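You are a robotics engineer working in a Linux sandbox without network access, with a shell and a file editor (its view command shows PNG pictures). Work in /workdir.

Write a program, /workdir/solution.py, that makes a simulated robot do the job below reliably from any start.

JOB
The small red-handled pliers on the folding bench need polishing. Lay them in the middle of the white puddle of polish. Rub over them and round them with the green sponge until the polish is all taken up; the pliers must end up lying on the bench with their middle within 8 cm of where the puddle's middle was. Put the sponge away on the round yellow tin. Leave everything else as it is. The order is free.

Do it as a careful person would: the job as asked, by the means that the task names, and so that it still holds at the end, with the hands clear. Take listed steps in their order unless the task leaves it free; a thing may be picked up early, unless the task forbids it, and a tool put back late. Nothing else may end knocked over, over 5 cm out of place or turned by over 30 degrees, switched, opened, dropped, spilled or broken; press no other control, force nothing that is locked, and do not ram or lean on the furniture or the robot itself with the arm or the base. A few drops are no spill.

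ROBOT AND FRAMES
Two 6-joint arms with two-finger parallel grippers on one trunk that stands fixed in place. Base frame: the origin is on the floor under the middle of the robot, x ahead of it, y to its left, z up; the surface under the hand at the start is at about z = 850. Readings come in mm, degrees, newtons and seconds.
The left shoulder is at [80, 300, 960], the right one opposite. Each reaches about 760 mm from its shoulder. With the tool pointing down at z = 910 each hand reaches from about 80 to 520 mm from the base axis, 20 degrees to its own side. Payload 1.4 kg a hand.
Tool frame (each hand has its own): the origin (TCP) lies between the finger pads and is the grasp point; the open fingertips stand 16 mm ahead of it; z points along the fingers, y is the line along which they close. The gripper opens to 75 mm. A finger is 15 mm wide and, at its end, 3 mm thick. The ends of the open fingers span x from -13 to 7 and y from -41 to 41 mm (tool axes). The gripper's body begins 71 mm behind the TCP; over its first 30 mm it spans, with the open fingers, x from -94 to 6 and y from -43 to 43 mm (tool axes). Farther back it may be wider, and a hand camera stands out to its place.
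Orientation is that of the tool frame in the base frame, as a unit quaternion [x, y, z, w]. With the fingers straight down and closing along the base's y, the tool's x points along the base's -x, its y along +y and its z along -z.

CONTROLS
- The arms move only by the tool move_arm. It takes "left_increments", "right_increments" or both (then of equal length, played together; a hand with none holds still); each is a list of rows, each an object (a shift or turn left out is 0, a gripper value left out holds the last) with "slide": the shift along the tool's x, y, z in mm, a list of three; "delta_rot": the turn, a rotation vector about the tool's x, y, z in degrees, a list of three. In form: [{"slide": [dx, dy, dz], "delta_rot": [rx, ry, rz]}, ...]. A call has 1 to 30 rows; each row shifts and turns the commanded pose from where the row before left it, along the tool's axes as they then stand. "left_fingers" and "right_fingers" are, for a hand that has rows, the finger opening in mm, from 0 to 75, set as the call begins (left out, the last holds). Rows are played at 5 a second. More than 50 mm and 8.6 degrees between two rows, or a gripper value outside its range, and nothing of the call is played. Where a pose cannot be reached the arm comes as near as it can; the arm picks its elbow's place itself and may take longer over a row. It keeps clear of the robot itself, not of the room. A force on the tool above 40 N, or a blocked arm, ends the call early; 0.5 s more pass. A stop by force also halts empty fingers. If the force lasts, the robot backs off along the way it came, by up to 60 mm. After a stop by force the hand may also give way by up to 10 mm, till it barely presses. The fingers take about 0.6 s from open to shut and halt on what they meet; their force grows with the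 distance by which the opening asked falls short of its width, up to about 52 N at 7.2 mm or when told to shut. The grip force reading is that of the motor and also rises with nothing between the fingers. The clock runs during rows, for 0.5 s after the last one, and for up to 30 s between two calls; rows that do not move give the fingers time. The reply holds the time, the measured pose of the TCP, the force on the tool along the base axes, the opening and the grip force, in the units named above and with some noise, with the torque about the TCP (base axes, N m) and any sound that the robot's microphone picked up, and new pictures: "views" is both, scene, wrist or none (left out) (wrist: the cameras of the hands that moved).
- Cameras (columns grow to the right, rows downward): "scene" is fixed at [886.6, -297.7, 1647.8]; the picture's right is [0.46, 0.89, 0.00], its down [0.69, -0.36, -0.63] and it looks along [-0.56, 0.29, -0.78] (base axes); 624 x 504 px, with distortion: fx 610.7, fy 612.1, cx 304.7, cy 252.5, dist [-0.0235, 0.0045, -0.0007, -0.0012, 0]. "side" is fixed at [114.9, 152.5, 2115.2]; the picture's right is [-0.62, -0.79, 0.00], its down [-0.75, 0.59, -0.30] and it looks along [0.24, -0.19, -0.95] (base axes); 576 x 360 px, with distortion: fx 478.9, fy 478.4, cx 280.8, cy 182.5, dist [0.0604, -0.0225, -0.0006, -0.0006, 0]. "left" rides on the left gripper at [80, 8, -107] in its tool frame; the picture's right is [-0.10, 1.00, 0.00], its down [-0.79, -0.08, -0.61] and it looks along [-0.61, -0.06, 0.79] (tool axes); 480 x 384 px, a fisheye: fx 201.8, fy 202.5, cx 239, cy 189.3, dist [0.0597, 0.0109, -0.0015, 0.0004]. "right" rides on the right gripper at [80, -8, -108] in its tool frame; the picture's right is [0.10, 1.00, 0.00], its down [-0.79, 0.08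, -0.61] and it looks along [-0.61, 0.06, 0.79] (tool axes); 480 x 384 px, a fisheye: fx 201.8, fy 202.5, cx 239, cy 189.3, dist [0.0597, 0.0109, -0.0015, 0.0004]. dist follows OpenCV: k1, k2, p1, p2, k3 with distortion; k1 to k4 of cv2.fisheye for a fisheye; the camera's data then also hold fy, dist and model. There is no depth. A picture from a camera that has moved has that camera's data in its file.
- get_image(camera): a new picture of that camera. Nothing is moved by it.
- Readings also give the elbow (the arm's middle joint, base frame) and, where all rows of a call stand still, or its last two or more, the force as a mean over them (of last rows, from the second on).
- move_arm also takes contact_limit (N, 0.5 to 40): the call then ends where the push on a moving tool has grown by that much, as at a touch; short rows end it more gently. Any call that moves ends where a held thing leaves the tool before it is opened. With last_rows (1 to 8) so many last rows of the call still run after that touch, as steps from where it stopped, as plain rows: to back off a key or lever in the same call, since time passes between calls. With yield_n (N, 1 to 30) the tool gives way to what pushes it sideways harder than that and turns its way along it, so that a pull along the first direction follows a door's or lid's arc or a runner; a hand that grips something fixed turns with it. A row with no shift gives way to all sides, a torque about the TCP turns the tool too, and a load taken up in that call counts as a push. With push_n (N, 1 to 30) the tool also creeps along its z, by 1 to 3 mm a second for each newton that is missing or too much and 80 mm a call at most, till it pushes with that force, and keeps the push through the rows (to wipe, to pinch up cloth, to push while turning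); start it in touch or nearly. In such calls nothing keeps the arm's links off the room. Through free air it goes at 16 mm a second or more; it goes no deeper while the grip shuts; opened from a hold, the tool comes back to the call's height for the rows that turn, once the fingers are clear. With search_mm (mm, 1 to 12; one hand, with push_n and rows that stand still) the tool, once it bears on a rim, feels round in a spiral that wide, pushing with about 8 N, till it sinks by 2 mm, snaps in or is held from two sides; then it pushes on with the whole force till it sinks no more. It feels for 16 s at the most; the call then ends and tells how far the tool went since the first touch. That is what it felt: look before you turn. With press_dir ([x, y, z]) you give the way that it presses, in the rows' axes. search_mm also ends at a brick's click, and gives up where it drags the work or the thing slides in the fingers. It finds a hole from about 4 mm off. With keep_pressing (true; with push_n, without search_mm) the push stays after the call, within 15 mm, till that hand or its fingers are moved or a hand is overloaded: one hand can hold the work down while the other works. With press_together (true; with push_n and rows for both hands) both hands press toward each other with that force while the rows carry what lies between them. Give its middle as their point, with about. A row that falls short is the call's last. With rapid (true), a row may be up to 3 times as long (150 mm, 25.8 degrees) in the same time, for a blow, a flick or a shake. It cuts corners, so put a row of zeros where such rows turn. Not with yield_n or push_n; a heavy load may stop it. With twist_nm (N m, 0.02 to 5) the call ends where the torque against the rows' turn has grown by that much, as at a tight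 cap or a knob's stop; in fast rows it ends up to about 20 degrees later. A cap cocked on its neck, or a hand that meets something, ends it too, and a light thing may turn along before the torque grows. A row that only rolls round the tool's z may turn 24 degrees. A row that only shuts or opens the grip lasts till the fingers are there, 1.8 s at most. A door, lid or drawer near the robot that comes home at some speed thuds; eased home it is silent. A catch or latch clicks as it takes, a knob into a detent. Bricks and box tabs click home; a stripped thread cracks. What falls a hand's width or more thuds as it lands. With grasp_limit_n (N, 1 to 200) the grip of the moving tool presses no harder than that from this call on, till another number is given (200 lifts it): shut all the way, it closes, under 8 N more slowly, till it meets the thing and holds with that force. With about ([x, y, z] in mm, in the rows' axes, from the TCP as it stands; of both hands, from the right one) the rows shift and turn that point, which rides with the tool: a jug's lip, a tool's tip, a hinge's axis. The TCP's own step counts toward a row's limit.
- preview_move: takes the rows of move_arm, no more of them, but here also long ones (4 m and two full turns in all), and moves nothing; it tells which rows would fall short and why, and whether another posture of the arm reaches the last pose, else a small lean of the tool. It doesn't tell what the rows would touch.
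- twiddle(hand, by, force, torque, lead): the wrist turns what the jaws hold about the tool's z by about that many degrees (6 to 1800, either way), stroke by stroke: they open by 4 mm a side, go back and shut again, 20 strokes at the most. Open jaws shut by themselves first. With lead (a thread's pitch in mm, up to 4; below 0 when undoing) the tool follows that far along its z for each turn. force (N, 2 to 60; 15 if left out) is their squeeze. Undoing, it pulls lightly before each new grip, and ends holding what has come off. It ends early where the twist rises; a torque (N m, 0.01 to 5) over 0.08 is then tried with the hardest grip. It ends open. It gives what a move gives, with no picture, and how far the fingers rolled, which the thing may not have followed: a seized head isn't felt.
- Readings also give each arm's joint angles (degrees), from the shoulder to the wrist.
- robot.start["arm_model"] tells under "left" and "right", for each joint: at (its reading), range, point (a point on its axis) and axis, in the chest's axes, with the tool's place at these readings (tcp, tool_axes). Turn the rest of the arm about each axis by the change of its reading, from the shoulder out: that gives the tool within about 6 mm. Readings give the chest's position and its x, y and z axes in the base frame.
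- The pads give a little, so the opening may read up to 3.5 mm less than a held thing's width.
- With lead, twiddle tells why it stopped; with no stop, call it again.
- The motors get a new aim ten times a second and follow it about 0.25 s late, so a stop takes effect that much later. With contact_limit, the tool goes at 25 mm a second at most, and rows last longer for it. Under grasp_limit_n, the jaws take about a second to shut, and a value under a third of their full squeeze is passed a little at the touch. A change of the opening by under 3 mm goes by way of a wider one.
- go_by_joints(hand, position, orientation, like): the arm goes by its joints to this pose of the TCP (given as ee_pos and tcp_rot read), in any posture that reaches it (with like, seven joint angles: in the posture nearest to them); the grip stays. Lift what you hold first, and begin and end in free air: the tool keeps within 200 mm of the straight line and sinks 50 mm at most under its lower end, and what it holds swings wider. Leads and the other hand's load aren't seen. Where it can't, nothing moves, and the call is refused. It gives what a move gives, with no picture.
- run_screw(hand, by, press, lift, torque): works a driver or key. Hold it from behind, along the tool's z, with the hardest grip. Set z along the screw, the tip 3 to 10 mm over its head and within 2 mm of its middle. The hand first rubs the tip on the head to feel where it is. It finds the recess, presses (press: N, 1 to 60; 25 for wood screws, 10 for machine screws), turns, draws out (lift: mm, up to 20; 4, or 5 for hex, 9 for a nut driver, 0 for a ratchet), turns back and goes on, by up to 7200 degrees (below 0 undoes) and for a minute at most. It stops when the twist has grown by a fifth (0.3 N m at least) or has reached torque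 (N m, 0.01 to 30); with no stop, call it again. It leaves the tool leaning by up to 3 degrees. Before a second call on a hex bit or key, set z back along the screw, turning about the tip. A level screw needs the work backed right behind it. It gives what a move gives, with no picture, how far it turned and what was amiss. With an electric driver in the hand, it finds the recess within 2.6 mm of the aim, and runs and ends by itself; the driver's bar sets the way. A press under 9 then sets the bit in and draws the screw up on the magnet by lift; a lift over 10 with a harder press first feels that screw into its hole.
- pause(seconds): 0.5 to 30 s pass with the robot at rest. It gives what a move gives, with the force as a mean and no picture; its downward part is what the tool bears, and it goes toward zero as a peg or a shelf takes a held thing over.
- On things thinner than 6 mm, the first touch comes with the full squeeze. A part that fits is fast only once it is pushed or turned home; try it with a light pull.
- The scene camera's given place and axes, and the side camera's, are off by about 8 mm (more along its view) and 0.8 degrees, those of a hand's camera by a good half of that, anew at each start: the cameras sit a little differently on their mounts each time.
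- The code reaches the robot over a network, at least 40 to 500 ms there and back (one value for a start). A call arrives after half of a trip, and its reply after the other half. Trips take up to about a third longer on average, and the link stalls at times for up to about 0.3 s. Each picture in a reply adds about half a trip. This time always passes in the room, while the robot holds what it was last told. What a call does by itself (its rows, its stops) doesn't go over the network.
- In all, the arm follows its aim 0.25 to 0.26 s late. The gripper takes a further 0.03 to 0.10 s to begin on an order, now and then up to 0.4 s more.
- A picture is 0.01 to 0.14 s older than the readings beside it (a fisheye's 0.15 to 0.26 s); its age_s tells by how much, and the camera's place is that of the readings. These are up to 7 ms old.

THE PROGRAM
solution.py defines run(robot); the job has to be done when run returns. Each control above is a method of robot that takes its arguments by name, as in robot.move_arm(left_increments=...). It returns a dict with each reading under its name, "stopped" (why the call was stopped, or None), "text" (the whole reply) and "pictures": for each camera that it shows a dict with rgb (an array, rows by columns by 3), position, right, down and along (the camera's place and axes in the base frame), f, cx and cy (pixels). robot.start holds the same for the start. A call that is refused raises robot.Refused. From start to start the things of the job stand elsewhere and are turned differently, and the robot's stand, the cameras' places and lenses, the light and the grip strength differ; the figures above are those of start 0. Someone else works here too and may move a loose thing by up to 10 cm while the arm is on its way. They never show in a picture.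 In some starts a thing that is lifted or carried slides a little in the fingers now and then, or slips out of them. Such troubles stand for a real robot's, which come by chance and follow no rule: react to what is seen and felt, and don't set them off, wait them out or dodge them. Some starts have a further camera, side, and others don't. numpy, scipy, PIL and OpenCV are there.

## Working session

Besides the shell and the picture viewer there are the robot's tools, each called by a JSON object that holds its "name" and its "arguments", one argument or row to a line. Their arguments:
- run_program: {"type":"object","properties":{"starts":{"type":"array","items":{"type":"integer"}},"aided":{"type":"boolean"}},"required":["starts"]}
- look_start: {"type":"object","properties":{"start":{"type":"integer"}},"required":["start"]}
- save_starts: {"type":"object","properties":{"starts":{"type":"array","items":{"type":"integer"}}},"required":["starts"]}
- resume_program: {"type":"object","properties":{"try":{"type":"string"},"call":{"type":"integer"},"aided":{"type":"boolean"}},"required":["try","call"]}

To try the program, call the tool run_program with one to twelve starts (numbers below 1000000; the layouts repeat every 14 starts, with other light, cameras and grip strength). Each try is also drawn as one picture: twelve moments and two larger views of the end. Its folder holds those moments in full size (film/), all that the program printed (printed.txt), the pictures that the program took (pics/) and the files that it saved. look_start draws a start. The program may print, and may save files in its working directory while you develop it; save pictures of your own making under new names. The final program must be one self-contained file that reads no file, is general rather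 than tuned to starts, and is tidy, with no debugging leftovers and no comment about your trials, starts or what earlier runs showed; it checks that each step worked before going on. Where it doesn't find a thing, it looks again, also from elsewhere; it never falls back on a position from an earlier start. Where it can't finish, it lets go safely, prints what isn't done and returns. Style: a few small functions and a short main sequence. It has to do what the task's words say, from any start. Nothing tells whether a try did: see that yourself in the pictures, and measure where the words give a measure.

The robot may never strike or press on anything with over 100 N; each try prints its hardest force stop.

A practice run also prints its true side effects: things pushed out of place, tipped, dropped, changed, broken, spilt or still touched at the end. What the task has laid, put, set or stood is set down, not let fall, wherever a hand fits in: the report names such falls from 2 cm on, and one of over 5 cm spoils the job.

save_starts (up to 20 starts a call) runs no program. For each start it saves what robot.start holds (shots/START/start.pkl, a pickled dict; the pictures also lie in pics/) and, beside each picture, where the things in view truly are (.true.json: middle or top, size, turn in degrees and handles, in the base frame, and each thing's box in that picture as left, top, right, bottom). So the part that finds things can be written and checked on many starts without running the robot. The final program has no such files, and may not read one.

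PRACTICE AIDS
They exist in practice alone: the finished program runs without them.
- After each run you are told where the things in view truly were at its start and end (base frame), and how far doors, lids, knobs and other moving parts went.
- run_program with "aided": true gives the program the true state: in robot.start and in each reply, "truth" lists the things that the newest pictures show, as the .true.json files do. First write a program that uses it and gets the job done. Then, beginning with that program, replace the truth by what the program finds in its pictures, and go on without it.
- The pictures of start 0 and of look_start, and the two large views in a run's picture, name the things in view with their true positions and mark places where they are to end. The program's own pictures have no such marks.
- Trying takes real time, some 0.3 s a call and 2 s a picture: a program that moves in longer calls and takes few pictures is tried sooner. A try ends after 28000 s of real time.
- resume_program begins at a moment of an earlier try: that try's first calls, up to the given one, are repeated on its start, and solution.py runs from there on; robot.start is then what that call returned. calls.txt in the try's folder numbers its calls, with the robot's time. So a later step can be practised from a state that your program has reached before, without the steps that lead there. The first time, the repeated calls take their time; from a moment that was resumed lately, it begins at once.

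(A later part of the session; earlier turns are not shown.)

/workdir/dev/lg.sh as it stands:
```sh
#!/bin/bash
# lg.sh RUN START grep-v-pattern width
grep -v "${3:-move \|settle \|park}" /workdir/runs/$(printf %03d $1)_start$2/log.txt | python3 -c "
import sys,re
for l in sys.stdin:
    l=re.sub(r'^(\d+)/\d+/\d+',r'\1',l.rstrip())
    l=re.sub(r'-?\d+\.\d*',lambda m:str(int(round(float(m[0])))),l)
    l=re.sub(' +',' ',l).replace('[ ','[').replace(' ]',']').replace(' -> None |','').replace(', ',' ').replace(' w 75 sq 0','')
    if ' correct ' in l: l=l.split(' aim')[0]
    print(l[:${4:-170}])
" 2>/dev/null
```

```bash
cd /workdir/dev; V="move \|park\|TRUE pl\|look \|let_go\|fingers\|look_closely\|retire\|correct\|follow_tin"; echo == 28; ./lg.sh 30 28 "$V" 130 | sed -n '/put_sponge_away/,$p' | uniq | grep -v "take_sp" | head -50; ./lg.sh 30 28 | head -8;  echo == 33; ./lg.sh 30 33 "$V" 130 | sed -n '/DROP/,/lay_pliers/p' | uniq| head -30;  ./lg.sh 30 33 "$V" 130 | sed -n '/put_sponge_away/,$p' | uniq| head -34
```

```text
== 28
185 put_sponge_away
185 approach_tin
186 TRUE sponge [631 -43 913] [932]
187 find_tin_closely <187_left> -> [702 8 868]
188 find_tin <188_side> -> [702 9 868]
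188 approach_tin -> [702 8 868]
189 TRUE sponge [671 25 907] [927]
189 settle left [672 22 917 -25 49 0] 5 aim [666 25 917 -25 49 0] lag [0 0 2] w 29 sq 12 F [-8 4 -2]
190 TRUE sponge [674 24 892] [912]
191 TRUE sponge [681 21 888] [907]
191 touch_down left [672 22 893] aim [674 22 886 -25 49 0] lag [2 -2 12] w 29 sq 12 F [2 -2 2]
193 TRUE sponge [682 20 884] [900]
195 find_sponge <195_left> 18 -> ([694 11 879],-26,rot[4 10 0])
195 check_sponge ([694 11 879],-26,rot[4 10 0])
198 find_tin <198_side> -> None
199 find_tin <199_scene> -> None
199 !! check_sponge: the sponge does not lie on the middle of the tin
199 stand_back
199 put_sponge_away
200 find_sponge <200_side> 18 -> ([695 12 884],152,rot[0 0 0])
200 find_sponge <200_side> -> ([695 12 884],152,rot[0 0 0])
200 plan_sponge [695 12 884] 152 -> ((20,8,0,49,0),332)
202 settle left [677 21 967 332 49 0] 8 aim [647 35 967 -28 49 0] lag [2 3 3] F [2 -1 2]
203 find_sponge <203_left> 18 -> ([692 8 881],150,rot[-2 8 0])
203 find_sponge <203_left> -> ([692 8 881],150,rot[-2 8 0])
205 settle left [678 22 924 330 49 0] 4 aim [665 25 921 -30 49 0] lag [2 3 4] F [-8 5 -1]
206 find_sponge <206_left> 18 -> ([695 13 879],-26,rot[0 9 0])
206 find_sponge <206_left> -> ([695 13 879],-26,rot[0 9 0])
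207 settle left [677 21 920 334 49 0] 3 aim [667 26 920 -26 49 0] lag [2 2 0] F [6 -2 1]
208 find_sponge <208_left> 18 -> ([696 13 879],-22,rot[0 8 0])
208 find_sponge <208_left> -> ([696 13 879],-22,rot[0 8 0])
209 settle left [677 20 920 338 49 0] 3 aim [666 25 920 -22 49 0] lag [1 1 -2] F [-3 1 -2]
210 find_sponge <210_left> 18 -> ([695 12 882],-23,rot[0 6 0])
210 find_sponge <210_left> -> ([695 12 882],-23,rot[0 6 0])
211 settle left [677 20 922 337 49 0] 3 aim [666 25 922 -23 49 0] lag [1 1 -4] F [-2 1 -2]
212 find_sponge <212_left> 18 -> ([696 12 881],-22,rot[1 6 0])
212 find_sponge <212_left> -> ([696 12 881],-22,rot[1 6 0])
213 settle left [677 20 916 338 49 0] 3 aim [667 24 916 -22 49 0] lag [1 1 3] F [-6 4 0]
217 !! text (call 217): stopped in row 4 (left hand): the held thing left the tool; the commanded pose is now the measured one
217 TRUE sponge [686 20 887] [905]
218 !! text (call 218): stopped in row 2 (left hand): the held thing left the tool; the commanded pose is now the measured one
218 TRUE sponge [687 20 889] [907]
219 TRUE sponge [687 20 888] [907]
219 draw_sponge_back
220 TRUE sponge [568 52 916] [935]
221 TRUE sponge [499 74 921] [939]
221 approach_tin
222 TRUE sponge [627 -43 915] [934]
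223 find_tin_closely <223_left> -> [707 10 867]
224 find_tin <224_side> -> [703 8 868]
0 survey
1 TRUE pliers [454 -261 858] [3 1]
1 TRUE sponge [462 93 866] [882]
1 TRUE wax tin [687 18 859] [64 0]
4 find_puddle <3_side> -> [583 -168 850]
4 find_puddle <4_scene> -> [578 -161 850]
5 find_puddle <5_side> -> [583 -168 850]
6 find_tin <6_side> -> [702 10 868]
== 33
87 DROP
88 TRUE sponge [437 171 874] [898]
89 rub ((0,-73),(25,-61),(-35,-61),(25,-61),(-35,-61),(0,-73)) 0 13 0
90 !! text (call 90): left hand out of reach approached as far as the arm can: row 24 (row 24: the arm can't take that pose from t
90 !! move: the sponge slipped out of the left hand
90 stand_back
92 !! text (call 92): left hand out of reach approached as far as the arm can: row 3 (row 3: the arm can't take that pose from thi
95 rub_round
95 take_sponge
96 find_sponge <96_side> 18 -> ([429 173 884],-37,rot[0 0 0])
96 find_sponge <96_side> -> ([432 174 866],-37,rot[0 0 0])
96 plan_sponge [432 174 866] -37 -> ((6,8,0,49,0),-37)
98 settle left [427 178 949 -37 49 0] 8 aim [427 178 949 -37 49 0] lag [-2 2 12] F [0 0 1]
99 find_sponge <99_left> 18 -> ([439 177 879],-37,rot[10 -11 1])
99 find_sponge <99_left> -> ([439 177 879],-37,rot[10 -12 1])
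101 settle left [427 178 922 -37 49 0] 4 aim [429 178 911 -37 49 0] lag [-1 -1 13] F [-2 0 2]
102 find_sponge <102_left> 18 -> ([431 178 879],143,rot[11 -12 1])
102 find_sponge <102_left> -> ([431 178 879],143,rot[11 -12 1])
104 settle left [427 178 914 -37 49 0] 3 aim [427 178 909 -37 49 0] lag [-1 -1 10] F [1 -2 2]
108 TRUE sponge [437 169 873] [899]
108 draw_sponge_back
109 TRUE sponge [442 181 915] [943]
109 lay_pliers -21
185 put_sponge_away
185 take_sponge
185 approach_tin
186 TRUE sponge [492 115 914] [941]
187 find_tin_closely <187_left> -> [509 201 872]
188 find_tin <188_side> -> [508 203 868]
188 approach_tin -> [509 201 872]
189 TRUE sponge [513 197 903] [930]
189 settle left [503 203 920 -14 49 0] 5 aim [503 203 920 -14 49 0] lag [-1 4 2] w 29 sq 12 F [4 -1 -1]
190 TRUE sponge [516 195 901] [928]
191 TRUE sponge [523 193 890] [916]
191 touch_down left [503 203 896] aim [504 198 878 -14 49 0] lag [8 2 27] w 29 sq 12 F [-2 1 5]
193 !! text (call 193): left hand out of reach approached as far as the arm can: row 1 (row 1: the arm can't take that pose from t
193 TRUE sponge [528 196 884] [900]
195 TRUE sponge [532 201 894] [921]
196 TRUE sponge [532 201 894] [920]
196 find_sponge <196_left> 18 -> None
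196 check_sponge None
197 TRUE sponge [499 249 880] [909]
198 find_tin <198_side> -> [508 204 868]
199 find_sponge <199_side> 18 -> None
199 find_sponge <199_side> -> None
200 find_sponge <200_scene> 18 -> ([488 247 884],92,rot[0 0 0])
200 find_sponge <200_scene> -> ([478 232 866],92,rot[0 0 0])
200 !! check_sponge: the sponge does not lie on the middle of the tin
200 stand_back
201 put_sponge_away
201 take_sponge
202 find_sponge <202_side> 18 -> None
202 find_sponge <202_side> -> None
203 find_sponge <203_scene> 18 -> ([487 248 884],91,rot[0 0 0])
203 find_sponge <203_scene> -> ([478 232 866],92,rot[0 0 0])
203 plan_sponge [478 232 866] 92 -> ((6,8,0,49,0),272)
206 settle left [477 238 949 272 49 0] 8 aim [486 239 965 -88 49 0] lag [-11 -1 -22] F [-5 -2 -1]
```

```bash
cd /workdir/dev; ls; cat mk.sh; wc -l src/*; cat src/a_head.py src/b_see.py
```

```text
base.py
ed.py
ends.py
exp1.py
exp2.py
exp3.py
exp4.py
lg.sh
lib.py
lib2.py
logger.py
mk.sh
ov.py
pics.py
rounds.py
sheet.py
src
src_v1
src_v2
src_v3
src_v4
t_err.py
t_fp.py
t_fp2.py
t_geo.py
t_h.py
t_lvl.py
t_one.py
t_plan.py
t_pol.py
t_pol2.py
t_pol3.py
t_pud.py
t_reach.py
t_reach2.py
t_see.py
t_sp.py
t_sp2.py
t_td.py
t_wait.py
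t_wr.py
tr.py
v.py
v2.py
vis.py
x_drop.py
x_noside.py
x_over.py
x_probe.py
#!/bin/bash
cd /workdir/dev; if [ "$1" = final ]; then cat src/*.py > ../solution.py; else cat src/*.py logger.py $1 > ../solution.py; fi; python3 -m py_compile ../solution.py
   76 src/a_head.py
  271 src/b_see.py
  195 src/c_hand.py
  401 src/d_job.py
  943 total
"""Lay the pliers in the polish, rub it up with the sponge, put the sponge on the tin.

The fixed cameras tell where the things lie; each hand sets its readings right by what its
own camera shows of them. One hand lays and steadies the pliers, the other works the sponge.
Units: mm, degrees, newtons.
"""
from functools import partial
from itertools import product
from typing import NamedTuple

import cv2
import numpy as np
from scipy import ndimage as ndi
from scipy.optimize import least_squares, minimize
from scipy.spatial.transform import Rotation as Rot

BENCH = 850.0
SPONGE_SIZE = (96.0, 66.0, 32.0)
TIN_RADIUS, TIN_HEIGHT = 40.0, 18.0
PLIERS_HEIGHT = 16.0
FINGERTIPS = np.array([[7.0, -39.0, 14.5], [7.0, 39.0, 14.5]])  # open, in the tool frame
WOOD = np.array([210.0, 170.0, 120.0])  # pictures are balanced to give the bench this colour
CELL = 2.0  # side of a cell of the plan view
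GRID = np.stack(np.meshgrid(np.arange(260, 820, CELL), np.arange(-500, 500, CELL), indexing="ij"), -1)
UP = np.array([0.0, 0.0, 1.0])
STILL = {"slide": [0, 0, 0]}


class Failed(Exception):
    """A step did not work."""


# ---------------------------------------------------------------- geometry

def at(point, z):
    return np.array([point[0], point[1], z])


def heading(yaw):
    return np.array([np.cos(np.radians(yaw)), np.sin(np.radians(yaw)), 0.0])


def bearing(vector):
    return np.degrees(np.arctan2(vector[1], vector[0]))


def wrap(angle, period=360.0):
    return (angle + period / 2) % period - period / 2


def apart(a, b):
    return np.linalg.norm(np.asarray(a)[..., :2] - np.asarray(b)[..., :2], axis=-1)


def attitude(yaw, pitch, lean):
    """Tool axes: from straight down, the fingers pitch forward toward yaw and lean to its left."""
    return Rot.from_euler("ZXY", [yaw, lean, 180 - pitch], degrees=True).as_matrix()


def raised(pose, by):
    return pose + [0, 0, by, 0, 0, 0]


class Grip(NamedTuple):
    """How a hand takes a thing: the TCP behind and above its middle, and the hand's angles to it."""
    back: float
    above: float
    turn: float
    pitch: float
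    lean: float = 0.0

    def pose(self, middle, yaw):
        """The hand's pose (x, y, z, yaw, pitch, lean) when the thing lies so."""
        return np.r_[middle - self.back * heading(yaw) + self.above * UP, yaw + self.turn, self.pitch, self.lean]


# ---------------------------------------------------------------- seeing

def project(pic, points):
    """Pixels at which points of the base frame show in a picture."""
    d, k = points - pic["position"], pic["dist"]
    x, y, z = d @ pic["right"], d @ pic["down"], d @ pic["along"]
    if pic["model"] == "fisheye":
        r = np.hypot(x, y) + 1e-9
        t = np.arctan2(r, z)
        s = t * np.polyval([*k[3::-1], 1], t * t) / r
        u, v = x * s, y * s
    else:
        x, y = x / np.maximum(z, 1), y / np.maximum(z, 1)
        r2 = np.minimum(x * x + y * y, 1.5)
        s = np.polyval([k[4], k[1], k[0], 1], r2)
        u = x * s + 2 * k[2] * x * y + k[3] * (r2 + 2 * x * x)
        v = y * s + 2 * k[3] * x * y + k[2] * (r2 + 2 * y * y)
    return np.stack([pic["f"] * u + pic["cx"], pic["fy"] * v + pic["cy"]], -1)


def rays(pic, pixels):
    """Directions in the base frame along which pixels look."""
    lens = np.array([[pic["f"], 0, pic["cx"]], [0, pic["fy"], pic["cy"]], [0, 0, 1]])
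    undo = cv2.fisheye.undistortPoints if pic["model"] == "fisheye" else cv2.undistortPoints
    n = undo(np.array(pixels, float).reshape(-1, 1, 2), lens, np.array(pic["dist"], float))[:, 0]
    d = n[:, :1] * pic["right"] + n[:, 1:] * pic["down"] + pic["along"]
    return d / np.linalg.norm(d, axis=1, keepdims=True)


def sample(plane, points):
    """Values of a plan-view array at points of the bench."""
    cells = (np.asarray(points)[..., :2] - GRID[0, 0]) / CELL
    return ndi.map_coordinates(plane, np.moveaxis(np.atleast_2d(cells), -1, 0), output=float, order=1, mode="nearest")


def blobs(mask, least):
    """The connected parts of a mask that have at least so many cells."""
    labels, _ = ndi.label(mask)
    return [labels == i for i, n in enumerate(np.bincount(labels.ravel())) if i and n >= least]


def grown(mask, by):
    return ndi.distance_transform_edt(~mask) * CELL <= by if mask.any() else mask


def is_green(rgb):
    r, g, b = np.moveaxis(rgb, -1, 0)
    return (g > 1.06 * r + 3) & (g > 1.15 * b + 3)


def is_yellow(rgb):
    r, g, b = np.moveaxis(rgb, -1, 0)
    return (b < 0.58 * g) & (g > 0.75 * r) & (g < r)


def is_amber(rgb):
    r, g, b = np.moveaxis(rgb, -1, 0)
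    return (b < 0.5 * g) & (g > 0.62 * r) & (g < 0.9 * r) & (r > 80)


class PlanView:
    """A picture redrawn from above at a height over the bench, and sorted by colour."""

    def __init__(self, pic, height=0.0):
        points = np.dstack([GRID, np.full(GRID.shape[:2], BENCH + height)])
        uv = project(pic, points).astype(np.float32)
        self.seen = ((uv > 1) & (uv < np.array(pic["rgb"].shape[1::-1]) - 2)).all(-1)
        self.seen = ndi.binary_erosion(self.seen, iterations=5)
        if pic["model"] == "fisheye":
            self.seen &= apart(uv, [pic["cx"], pic["cy"]]) < 1.18 * pic["f"]
            self.seen &= apart(GRID, pic["position"]) < 4 * (pic["position"][2] - BENCH)
        rgb = cv2.remap(pic["rgb"], uv, None, cv2.INTER_LINEAR, borderMode=cv2.BORDER_REPLICATE)
        rgb = cv2.GaussianBlur(rgb.astype(np.float32), (0, 0), 0.6) + 1
        warm = self.seen & (rgb[..., 0] > 1.15 * rgb[..., 2]) & (rgb[..., 1] > np.maximum(1.1 * rgb[..., 2], 60))
        self.gain = WOOD / np.median(rgb[warm], axis=0) if warm.sum() > 200 else np.ones(3)
        self.burnt, rgb = rgb > 250, rgb * self.gain
        r, g, b = np.moveaxis(rgb, -1, 0)
        r = np.maximum(r, self.burnt[..., 0] * g * WOOD[0] / WOOD[1])  # overexposed red is made up from green
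        self.light = np.log(g / WOOD[1])
        self.pale = np.log(b / r * WOOD[0] / WOOD[2])  # 0 on wood, above on white, below on yellow
        self.red = self.seen & (r > 1.8 * g) & (r > 50) & (g < 1.7 * b)
        self.green = self.seen & is_green(rgb)
        self.wood = self.seen & (abs(self.pale + 0.15) < 0.45) & (self.light > -1) & (abs(r / g - 1.3) < 0.25)

    def above_bench(self, plane):
        """A plane of the view less what the bare bench round each cell has."""
        coarse = np.where(self.wood, plane, np.nan)[::4, ::4]
        if np.isnan(coarse).all():
            return plane
        nearest = ndi.distance_transform_edt(np.isnan(coarse), return_distances=False, return_indices=True)
        return plane - cv2.resize(ndi.median_filter(coarse[tuple(nearest)], 15), plane.shape[::-1])


def find_room(pics, own):
    """Plan view of how far it is to the nearest thing on the bench, leaving out those at the job's own places."""
    wood = np.any([PlanView(pic).wood for pic in pics], axis=0)
    edge = GRID[np.argmax(wood[:, 150:350].mean(1) > 0.6), 0, 0]
    clear = np.any([wood, GRID[..., 0] < edge + 25, *(apart(GRID, place) < 80 for place in own)], axis=0)
    return ndi.distance_transform_edt(~ndi.binary_opening(~clear, iterations=5)) * CELL


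def find_puddle(pic):
    """Middle of the roundish white patch that has a sharp edge and bare bench all round."""
    view = PlanView(pic)
    pale, light = view.above_bench(view.pale), view.above_bench(view.light)
    bare = view.wood & (abs(pale) < 0.12) & (abs(light) < 0.2)
    best, found = 0.04, None
    for level in (0.08, 0.12, 0.18, 0.26, 0.36):
        white = ndi.binary_opening(view.seen & (pale > level) & (light > -0.35), iterations=3)
        for blob in blobs(white, 900 / CELL ** 2):
            radius = ndi.distance_transform_edt(blob).max()
            if not 15 < radius * CELL < 40 or blob.sum() > 1.8 * np.pi * radius ** 2 or np.median(light[blob]) < 0:
                continue
            middle, edge = GRID[blob].mean(0), GRID[blob & ~ndi.binary_erosion(blob)]
            out = 7 * (edge - middle) / apart(edge, middle)[:, None]
            step = sample(view.pale, edge - out) - sample(view.pale, edge + out)
            score = np.percentile(step, 20) - 0.5 * (1 - bare[grown(blob, 45) & ~grown(blob, 6)].mean())
            if score > best:
                best, found = score, at(middle, BENCH)
    return found


def find_polish(pic, area, metal):
    """Points of the bench that show polish: pale patches wholly within an area, away from metal and glare."""
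    view = PlanView(pic)
    grey = view.seen & (np.minimum(view.pale, view.above_bench(view.pale)) > 0.16)
    grey &= ~grown(view.green, 6) & ~ndi.binary_closing(view.red, iterations=2)
    if pic["model"] != "fisheye":  # a hand's camera may show the metal off its place, so there it must be cut out whole
        grey &= ~metal
    grey, glare = ndi.binary_opening(grey), grown(ndi.binary_opening(view.burnt[..., 1] & (view.pale < 0.16)), 4)
    grey &= ~ndi.binary_propagation(grey & (metal | glare | ~area), mask=grey)
    return GRID[ndi.binary_opening(grey & (view.above_bench(view.light) > -0.4))]


def find_tin(pic):
    """Middle of the lid: an even yellow disc of the tin's size inside a metal rim."""
    view = PlanView(pic, TIN_HEIGHT)
    cells = np.moveaxis(np.indices(GRID.shape[:2])[::-1], 0, -1).astype(np.float32)

    def ring(plane, radius):
        shifts = [np.float32(radius / CELL * heading(a)[:2]) for a in range(0, 360, 15)]
        return np.array([cv2.remap(np.float32(plane), cells + s, None, cv2.INTER_LINEAR) for s in shifts])

    rim, lid = TIN_RADIUS - 1.5, TIN_RADIUS - 9
    pale, light = ring(view.pale, lid), ring(view.light, lid)
    step = ring(view.pale, rim) - pale + 0.5 * abs(ring(view.light, rim) - light)
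    step *= ring(view.seen & ~view.red & ~view.green, lid) * (pale < 0.2) * (light > -0.7)
    score = np.percentile(step, 30, axis=0) * (view.pale < 0.2) * (view.light > -0.7)
    score -= np.median(abs(pale - view.pale), axis=0)
    peak = GRID[np.unravel_index(score.argmax(), score.shape)]
    if score.max() < 0.14:
        return None
    return at(GRID[(score > 0.8 * score.max()) & (apart(GRID, peak) < 12)].mean(0), BENCH + TIN_HEIGHT)


def pliers_shape(spread):
    """Points on the handles, just off them, on the head and beside it; x runs from the middle to the jaws."""
    x = np.linspace(-80, 12, 13)
    line = x + 1j * np.interp(x, [-86, -50, -20, 0, 15], [20.5, 21, 19, 16.5, 14.5])
    ends, out = line[[0, -1] * 4], np.array([-1, 1] * 4)
    on = np.r_[line + 3j, line - 3j, ends + 2 * out]
    off = np.r_[line + 11j, line[:-3] - 11j, ends + 10 * out]
    on, off = (45 + (p - 45) * np.exp(-0.5j * np.radians(spread)) for p in (on, off))
    head = np.arange(38, 80, 8)
    return [np.r_[p, p.conj()] for p in (on, off, head + 5j, head + 32j)]


def pliers_parts(middle, yaw, spread):
    """Points of the bench under the handles, and under the bare metal, of pliers that lie so."""
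    parts = pliers_shape(spread)[0], np.arange(20, 85, 8)
    return [middle[:2] + np.c_[p.real, p.imag] @ [heading(yaw)[:2], heading(yaw + 90)[:2]] for p in parts]


def guess_pliers(red, expected):
    """Groups of rough guesses at middle, yaw and spread: round the expected ones, or else for each red patch."""
    if expected:
        (x, y, _), yaw, spread = expected
        steps = range(-56, 57, 8)
        return [[(x + dx, y + dy, yaw + turn, spread) for dx, dy in product(steps, steps)] for turn in (-5, 5)]
    patches = (GRID[blob & red] for blob in blobs(grown(ndi.binary_opening(red), 20), 1000))
    return [[(*(cells.mean(0) + 33 * heading(yaw)[:2]), yaw, spread)
             for yaw, spread in product(range(quarter, quarter + 90, 10), (0, 20, 40))]
            for cells in patches if len(cells) * CELL ** 2 > 1000 for quarter in (0, 90, 180, 270)]


def find_pliers(pic, expected=None):
    """Middle of the pliers, the way their jaws point, and how far the handles are spread."""
    height = PLIERS_HEIGHT / 2
    view = PlanView(pic, height)
    metal = view.seen & ~view.red & ((view.pale > 0.25) | (view.light < -0.6))
    # How red or metallic each cell is; where the camera sees nothing, a little less than the pliers would give.
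    planes = [ndi.gaussian_filter(np.where(view.seen, mask, unseen), 1.5)
              for mask, unseen in ((view.red, 0.65), (view.red, 0.15), (metal, 0.55), (metal, 0))]
    foot, camera_height = complex(*pic["position"][:2]), pic["position"][2] - BENCH - height
    leeway = 60 if pic["model"] == "fisheye" else 2

    def misfit(x):
        """For a middle, yaw and spread, and the height and slope that a misread camera pose lends them."""
        middle, shares = complex(*x[:2]), []
        for plane, part in zip(planes, pliers_shape(abs(x[3]))):
            reach = middle + part * np.exp(1j * np.radians(x[2])) - foot
            rise = x[4] + np.radians(x[5]) * (abs(reach) - abs(middle - foot))
            shown = foot + reach * camera_height / (camera_height - rise)
            shares.append(sample(plane, np.c_[shown.real, shown.imag]).mean())
        return np.dot(shares, (-1, 1, -0.3, 0.3)) + (0.4 * x[4] / leeway) ** 2 + (x[5] / leeway) ** 2

    def refined(x, step):
        options = {"initial_simplex": np.vstack([x, x + step * np.eye(6)]), "xatol": 0.1, "fatol": 1e-3}
        return minimize(misfit, x, method="Nelder-Mead", options=options).x

    guesses = (min(np.pad(group, ((0, 0), (0, 2))), key=misfit) for group in guess_pliers(view.red, expected))
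    best = min((refined(refined(guess, 6), 4) for guess in guesses), key=misfit, default=None)
    if best is None or misfit(best) > -0.75 or not sample(view.seen, best)[0]:
        return None
    return at(best, BENCH + height + best[4]), wrap(best[2]), abs(best[3])


def sponge_shape():
    """Points round the rounded corners of the sponge, about its middle."""
    half = np.array(SPONGE_SIZE) / 2
    corner = [at(half - 6, 0) + (6 - inset) * heading(a) + (half[2] - 2 + inset) * UP
              for a in (0, 30, 60, 90) for inset in (0, 2)]
    return np.vstack([np.array(corner) * signs for signs in product((-1, 1), repeat=3)])


def fit_solid(pic, outline, shape, height):
    """Fit a convex shape with its middle at about a height to the rays of an outline: middle, yaw, two tilts."""
    axis = outline.mean(0) / np.linalg.norm(outline.mean(0))
    across = np.cross(axis, pic["down"]) / np.linalg.norm(np.cross(axis, pic["down"]))
    ways = np.array([heading(a)[:2] @ [across, np.cross(axis, across)] for a in range(0, 360, 5)])

    def extent(d):
        return pic["f"] * (d @ ways.T / (d @ axis)[:, None]).max(0)

    def misfit(x):
        points = Rot.from_euler("zxy", x[3:], degrees=True).apply(shape) + x[:3]
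        return np.r_[(extent(points - pic["position"]) - seen) / 2, (x[2] - height) / leeway, x[4:] / leeway]

    seen, leeway = extent(outline) + 0.9, 4.5 if pic["model"] == "fisheye" else 0.5
    middle = pic["position"] + axis * (height - pic["position"][2]) / min(axis[2], -0.05)
    return min((least_squares(misfit, [*middle, yaw, 0, 0], loss="soft_l1", max_nfev=25)
                for yaw in (0, 60, 120)), key=lambda fit: fit.cost)


def find_solid(pic, colours, shape, height, worst):
    """Middle, yaw and tilt of the patch of one of the colours whose outline fits a shape best."""
    rgb = cv2.GaussianBlur(pic["rgb"].astype(np.float32), (0, 0), 0.7) * PlanView(pic).gain
    best, found = worst, None
    masks = (ndi.binary_closing(ndi.binary_opening(has_colour(rgb)), iterations=5) for has_colour in colours)
    for blob in (blob for mask in masks for blob in sorted(blobs(mask, 150), key=np.sum)[-3:]):
        outline = max(cv2.findContours(np.uint8(blob), cv2.RETR_EXTERNAL, cv2.CHAIN_APPROX_NONE)[0], key=len)
        fit = fit_solid(pic, rays(pic, outline), shape, BENCH + height)
        error = 2 * np.sqrt(np.mean(fit.fun ** 2)) * np.linalg.norm(fit.x[:3] - pic["position"]) / pic["f"]
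        if error < best and (fit.x[:2] > GRID[0, 0]).all() and (fit.x[:2] < GRID[-1, -1]).all():
            best, found = error, (fit.x[:3], fit.x[3], Rot.from_euler("xy", fit.x[4:], degrees=True).as_matrix())
    return found


def find_sponge(pic, rest=0.0):
    """Middle, yaw and tilt of the sponge lying at a height over the bench. After use it can look yellow."""
    worst = 2.0 if pic["model"] == "fisheye" else 7.5 if rest else 4.5  # from afar it blends with the tin under it
    return find_solid(pic, (is_green, is_yellow), sponge_shape(), rest + SPONGE_SIZE[2] / 2, worst)


def find_tin_closely(pic):
    """Middle of the lid, from the outline of the whole tin as a hand's camera sees it."""
    shape = [at(TIN_RADIUS * heading(a), z) for a in range(0, 360, 10) for z in (-TIN_HEIGHT, -1)]
    found = find_solid(pic, (is_amber,), shape, TIN_HEIGHT, worst=2.0)
    return None if found is None else found[0]
```

```bash
cd /workdir/dev; cat src/c_hand.py
```

```text
def find_fingertips(brightness, expected):
    """Pixels of the two dark fingertips near where they are expected."""
    tips = []
    for u, v in expected.round().astype(int):
        patch = cv2.resize(np.float32(brightness[v - 25:v + 35, u - 25:u + 25]), None, fx=4, fy=4)
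        dark, light = np.percentile(patch, [4, 70])
        finger = max(blobs(patch <= 0.6 * dark + 0.4 * light, 1), key=lambda blob: blob[-1].sum())
        rows, columns = np.nonzero(finger)
        tips.append([u - 25.4 + columns[rows < rows.min() + 12].mean() / 4, v - 25.4 + rows.min() / 4])
    return np.array(tips)


# ---------------------------------------------------------------- moving

class Arm:
    """Joint angles for a pose of the tool. A pose is x, y, z, yaw, pitch, lean."""

    def __init__(self, start, side):
        model, chest = start["arm_model"][side], np.array(start["chest axes"])
        points = np.array(model["point"]) @ chest + start["chest position"]
        axes, tool = np.array(model["axis"]) @ chest, (np.array(model["tool_axes"]) @ chest).T
        tcp = np.array(model["tcp"]) @ chest + start["chest position"]
        wrist = points[6] + axes[6] * ((points[5] - points[6]) @ axes[6])
        self.base = at(points[0], points[1, 2])
        self.wrist = tool.T @ (wrist - tcp)
        self.links = np.linalg.norm(np.diff([self.base, *points[[1, 3, 4]], wrist], axis=0), axis=1)
        self.senses = np.round([axes[0, 2], 1, 0, 1, 1, axes[5, 0], axes[6, 2]])
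        self.limits = np.array(model["range"]).T - model["at"] + self.angles(tcp, tool)
        self.limits[:, 2] = -180, 180  # this joint is not built in
        self.limits[0, 3] = 18  # the elbow stays a little bent

    def angles(self, tcp, tool):
        offset, upper, fore, hand = self.links
        wrist = tcp + tool @ self.wrist - self.base
        out, side, along = heading(bearing(wrist)), heading(bearing(wrist) + 90), tool[:, 2]
        dip = np.arctan2(along @ out, along[2]) % (2 * np.pi)
        r, h = wrist @ out - offset - hand * np.sin(dip), wrist[2] - hand * np.cos(dip)
        elbow = np.arccos(np.clip((r * r + h * h - upper ** 2 - fore ** 2) / (2 * upper * fore), -1, 1))
        shoulder = np.arctan2(r, h) - np.arctan2(fore * np.sin(elbow), upper + fore * np.cos(elbow))
        elbow -= max(0.0, np.hypot(r, h) - upper - fore) / 100  # below zero: out of reach by so much
        roll = bearing(np.cross(side, along) @ tool)
        pitches = np.degrees([shoulder, 0, elbow, dip - shoulder - elbow, np.arcsin(along @ side)])
        return self.senses * [bearing(wrist), *pitches, roll]

    def bend(self, pose):
        return self.angles(pose[:3], attitude(*pose[3:]))[3]

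    def ease(self, pose):
        """Degrees left to the nearest joint limit; below zero the pose cannot be reached."""
        angles = self.angles(np.array(pose[:3]), attitude(*pose[3:]))
        return min((angles - self.limits[0]).min(), (self.limits[1] - angles).min())

    def outward(self, point):
        return bearing(np.array(point[:2]) - self.base[:2])

    def within_reach(self, pose):
        """The pose, drawn in toward the shoulder as far as it takes to reach it."""
        back = np.r_[heading(self.outward(pose)), 0, 0, 0]
        return next((p for p in pose - np.outer(np.r_[0:30:1, 30:120:3], back) if self.ease(p) >= 0), pose)


class Hand(Arm):
    """One arm with its gripper and camera. aim is the pose commanded, tcp the place reached."""

    def __init__(self, robot, side):
        super().__init__(robot.start, side)
        self.robot, self.side, self.other = robot, side, None
        self.error = np.zeros(3)  # how much farther along the hand is than it reads
        self.read(robot.start)
        self.trim = np.eye(3)  # makes up for how the hand droops and twists unread
        self.set_aim(self.tcp, self.tool)
        self.holds = self.grip = None
        self.brightest = robot.start["pictures"][side]["rgb"].max(-1)
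        self.camera_offset = np.zeros(3)

    def read(self, reply):
        self.tcp = self.error + reply[self.side + "_ee_pos"]
        self.tool = Rot.from_quat(reply[self.side + "_tcp_rot"]).as_matrix()
        self.width = reply[self.side + "_gripper_width"]
        self.squeeze = reply[self.side + "_grip_force"]

    def correct(self, by):
        """Take the hand to be so much farther along than was thought."""
        self.error, self.base, self.tcp = self.error + by, self.base + by, self.tcp + by
        self.aim = self.aim + [*by, 0, 0, 0]

    def level(self, tilt):
        """Take the hand to be tilted so that something level looks tilted by so much."""
        commanded = attitude(*self.aim[3:]) @ self.trim
        self.trim = self.trim @ self.tool.T @ tilt @ self.tool
        self.set_aim(self.aim[:3], commanded)

    def set_aim(self, tcp, tool):
        yaw, lean, pitch = Rot.from_matrix(tool @ self.trim.T).as_euler("ZXY", degrees=True)
        self.aim = np.r_[tcp, yaw, wrap(180 - pitch), lean]

    def rows_to(self, pose, speed):
        """Rows for a straight way to a pose. They are short where the elbow is nearly straight, or it would sway."""
        start, end = (np.r_[p[:3], self.outward(p) + wrap(p[3] - self.outward(p)), p[4:]] for p in (self.aim, pose))
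        way = np.array([start, *map(self.within_reach, np.linspace(start, end, 30)[1:])])
        bend = np.log([max(self.bend(p), 10) for p in way])
        shifts, turns = np.linalg.norm(np.diff(way, axis=0).reshape(-1, 2, 3), axis=2).T
        count = np.r_[0, np.max([shifts * 5 / speed, turns / 6, abs(np.diff(bend)) / 0.08], axis=0).cumsum()]
        rows = []
        for row in np.linspace(0, count[-1], int(count[-1]) + 2)[1:]:
            place, tool = self.aim[:3], attitude(*self.aim[3:]) @ self.trim
            self.aim = np.array([np.interp(row, count, values) for values in way.T])
            turn = Rot.from_matrix(tool.T @ attitude(*self.aim[3:]) @ self.trim).as_rotvec(degrees=True)
            rows.append({"slide": ((self.aim[:3] - place) @ tool).tolist(), "delta_rot": turn.tolist()})
        return rows

    def play(self, rows, **options):
        """Play rows, and tell why if they end early: both hands then aim at where they are."""
        for i in range(0, len(rows), 30):
            reply = self.robot.move_arm(**{self.side + "_increments": rows[i:i + 30]}, **options)
            self.read(reply)
            if reply["stopped"] or "short by" in reply["text"]:
                for hand in (self, self.other):
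                    hand.read(reply)
                    hand.set_aim(hand.tcp, hand.tool)
                return reply["stopped"] or ("too near the other" if "other arm" in reply["text"] else "out of reach")
        return None

    def move(self, *poses, speed=150):
        """Go through the poses; fail if the way is blocked or the held thing is lost."""
        for _ in range(20):
            stopped = self.play([row for pose in poses for row in self.rows_to(pose, speed)] + [STILL])
            if self.holds and not self.feels():
                lost, self.holds = self.holds, None
                raise Failed(f"the {lost} slipped out of the {self.side} hand")
            if not stopped:
                return
            if stopped == "out of reach" and self.limits[0, 3] < 28 and min(map(self.bend, poses)) < 35:
                self.limits[0, 3] += 5
            elif "left the tool" not in stopped:
                break
        raise Failed(f"the {self.side} hand was {stopped}")

    def settle(self, pose, within=2.0, speed=150):
        """Go to a pose and make up for what the soft joints fall short of it."""
        pose = self.within_reach(pose)
        self.move(pose, speed=speed)
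        for _ in range(3):
            if np.linalg.norm(self.aim[:3] - self.tcp) > 35:
                raise Failed(f"the {self.side} hand is held back")
            if np.linalg.norm((pose[:3] - self.tcp) * [1, 1, 0.5]) > within:
                self.shift(0.8 * (pose[:3] - self.tcp))

    def shift(self, by, speed=50):
        self.move(self.aim + [*by, 0, 0, 0], speed=speed)

    def rise(self, z, *then):
        """Go straight up to at least a height, and on through further poses."""
        up = [np.r_[self.tcp[:2], z, self.aim[3:]]] if self.aim[2] < z else []
        self.move(*up, *then, speed=150 if then else 80)

    def touch_down(self, point, press):
        """Come down where the TCP should stop, till something holds it up and it trails its aim by press more."""
        if self.tcp[2] > point[2] + 16:
            self.shift(point + 12 * UP - self.tcp)
        trail = np.clip(self.tcp[2] - self.aim[2], 3, 12)
        for again in range(6):
            missing = trail + press - (self.tcp[2] - self.aim[2])
            if again and missing < 0.4 * press:
                return
            self.shift(at(point - self.tcp, min(point[2] - self.tcp[2], 0) - max(missing, 5)))

    def fingers(self, width):
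        for _ in range(3):
            if not self.play([STILL] * 4, grasp_limit_n=40, **{self.side + "_fingers": width}):
                break

    def feels(self):
        return self.width > 12 and self.squeeze > 5

    def look(self):
        """A picture from the hand's camera, whose place is corrected by where it shows the fingertips."""
        reply = self.robot.move_arm(**{self.side + "_increments": [STILL]}, views="wrist")
        self.read(reply)
        pic = reply["pictures"][self.side]
        pic = dict(pic, position=pic["position"] + self.error - self.tcp)

        def tips_at(offset):
            return project(pic, (FINGERTIPS - offset) @ self.tool.T)

        if self.width > 73.5:
            self.brightest = np.maximum(self.brightest, pic["rgb"].max(-1))
            tips = find_fingertips(self.brightest, tips_at(0))
            fit = least_squares(lambda offset: (tips_at(offset) - tips).ravel(), np.zeros(3))
            if abs(fit.fun).max() < 1.5 and np.linalg.norm(fit.x) < 20:
                self.camera_offset = fit.x
        droop = self.tool @ self.trim.T @ self.tool.T
        position = self.tcp + droop @ (pic["position"] + self.tool @ self.camera_offset)
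        return dict(pic, position=position, **{axis: droop @ pic[axis] for axis in ("right", "down", "along")})
```

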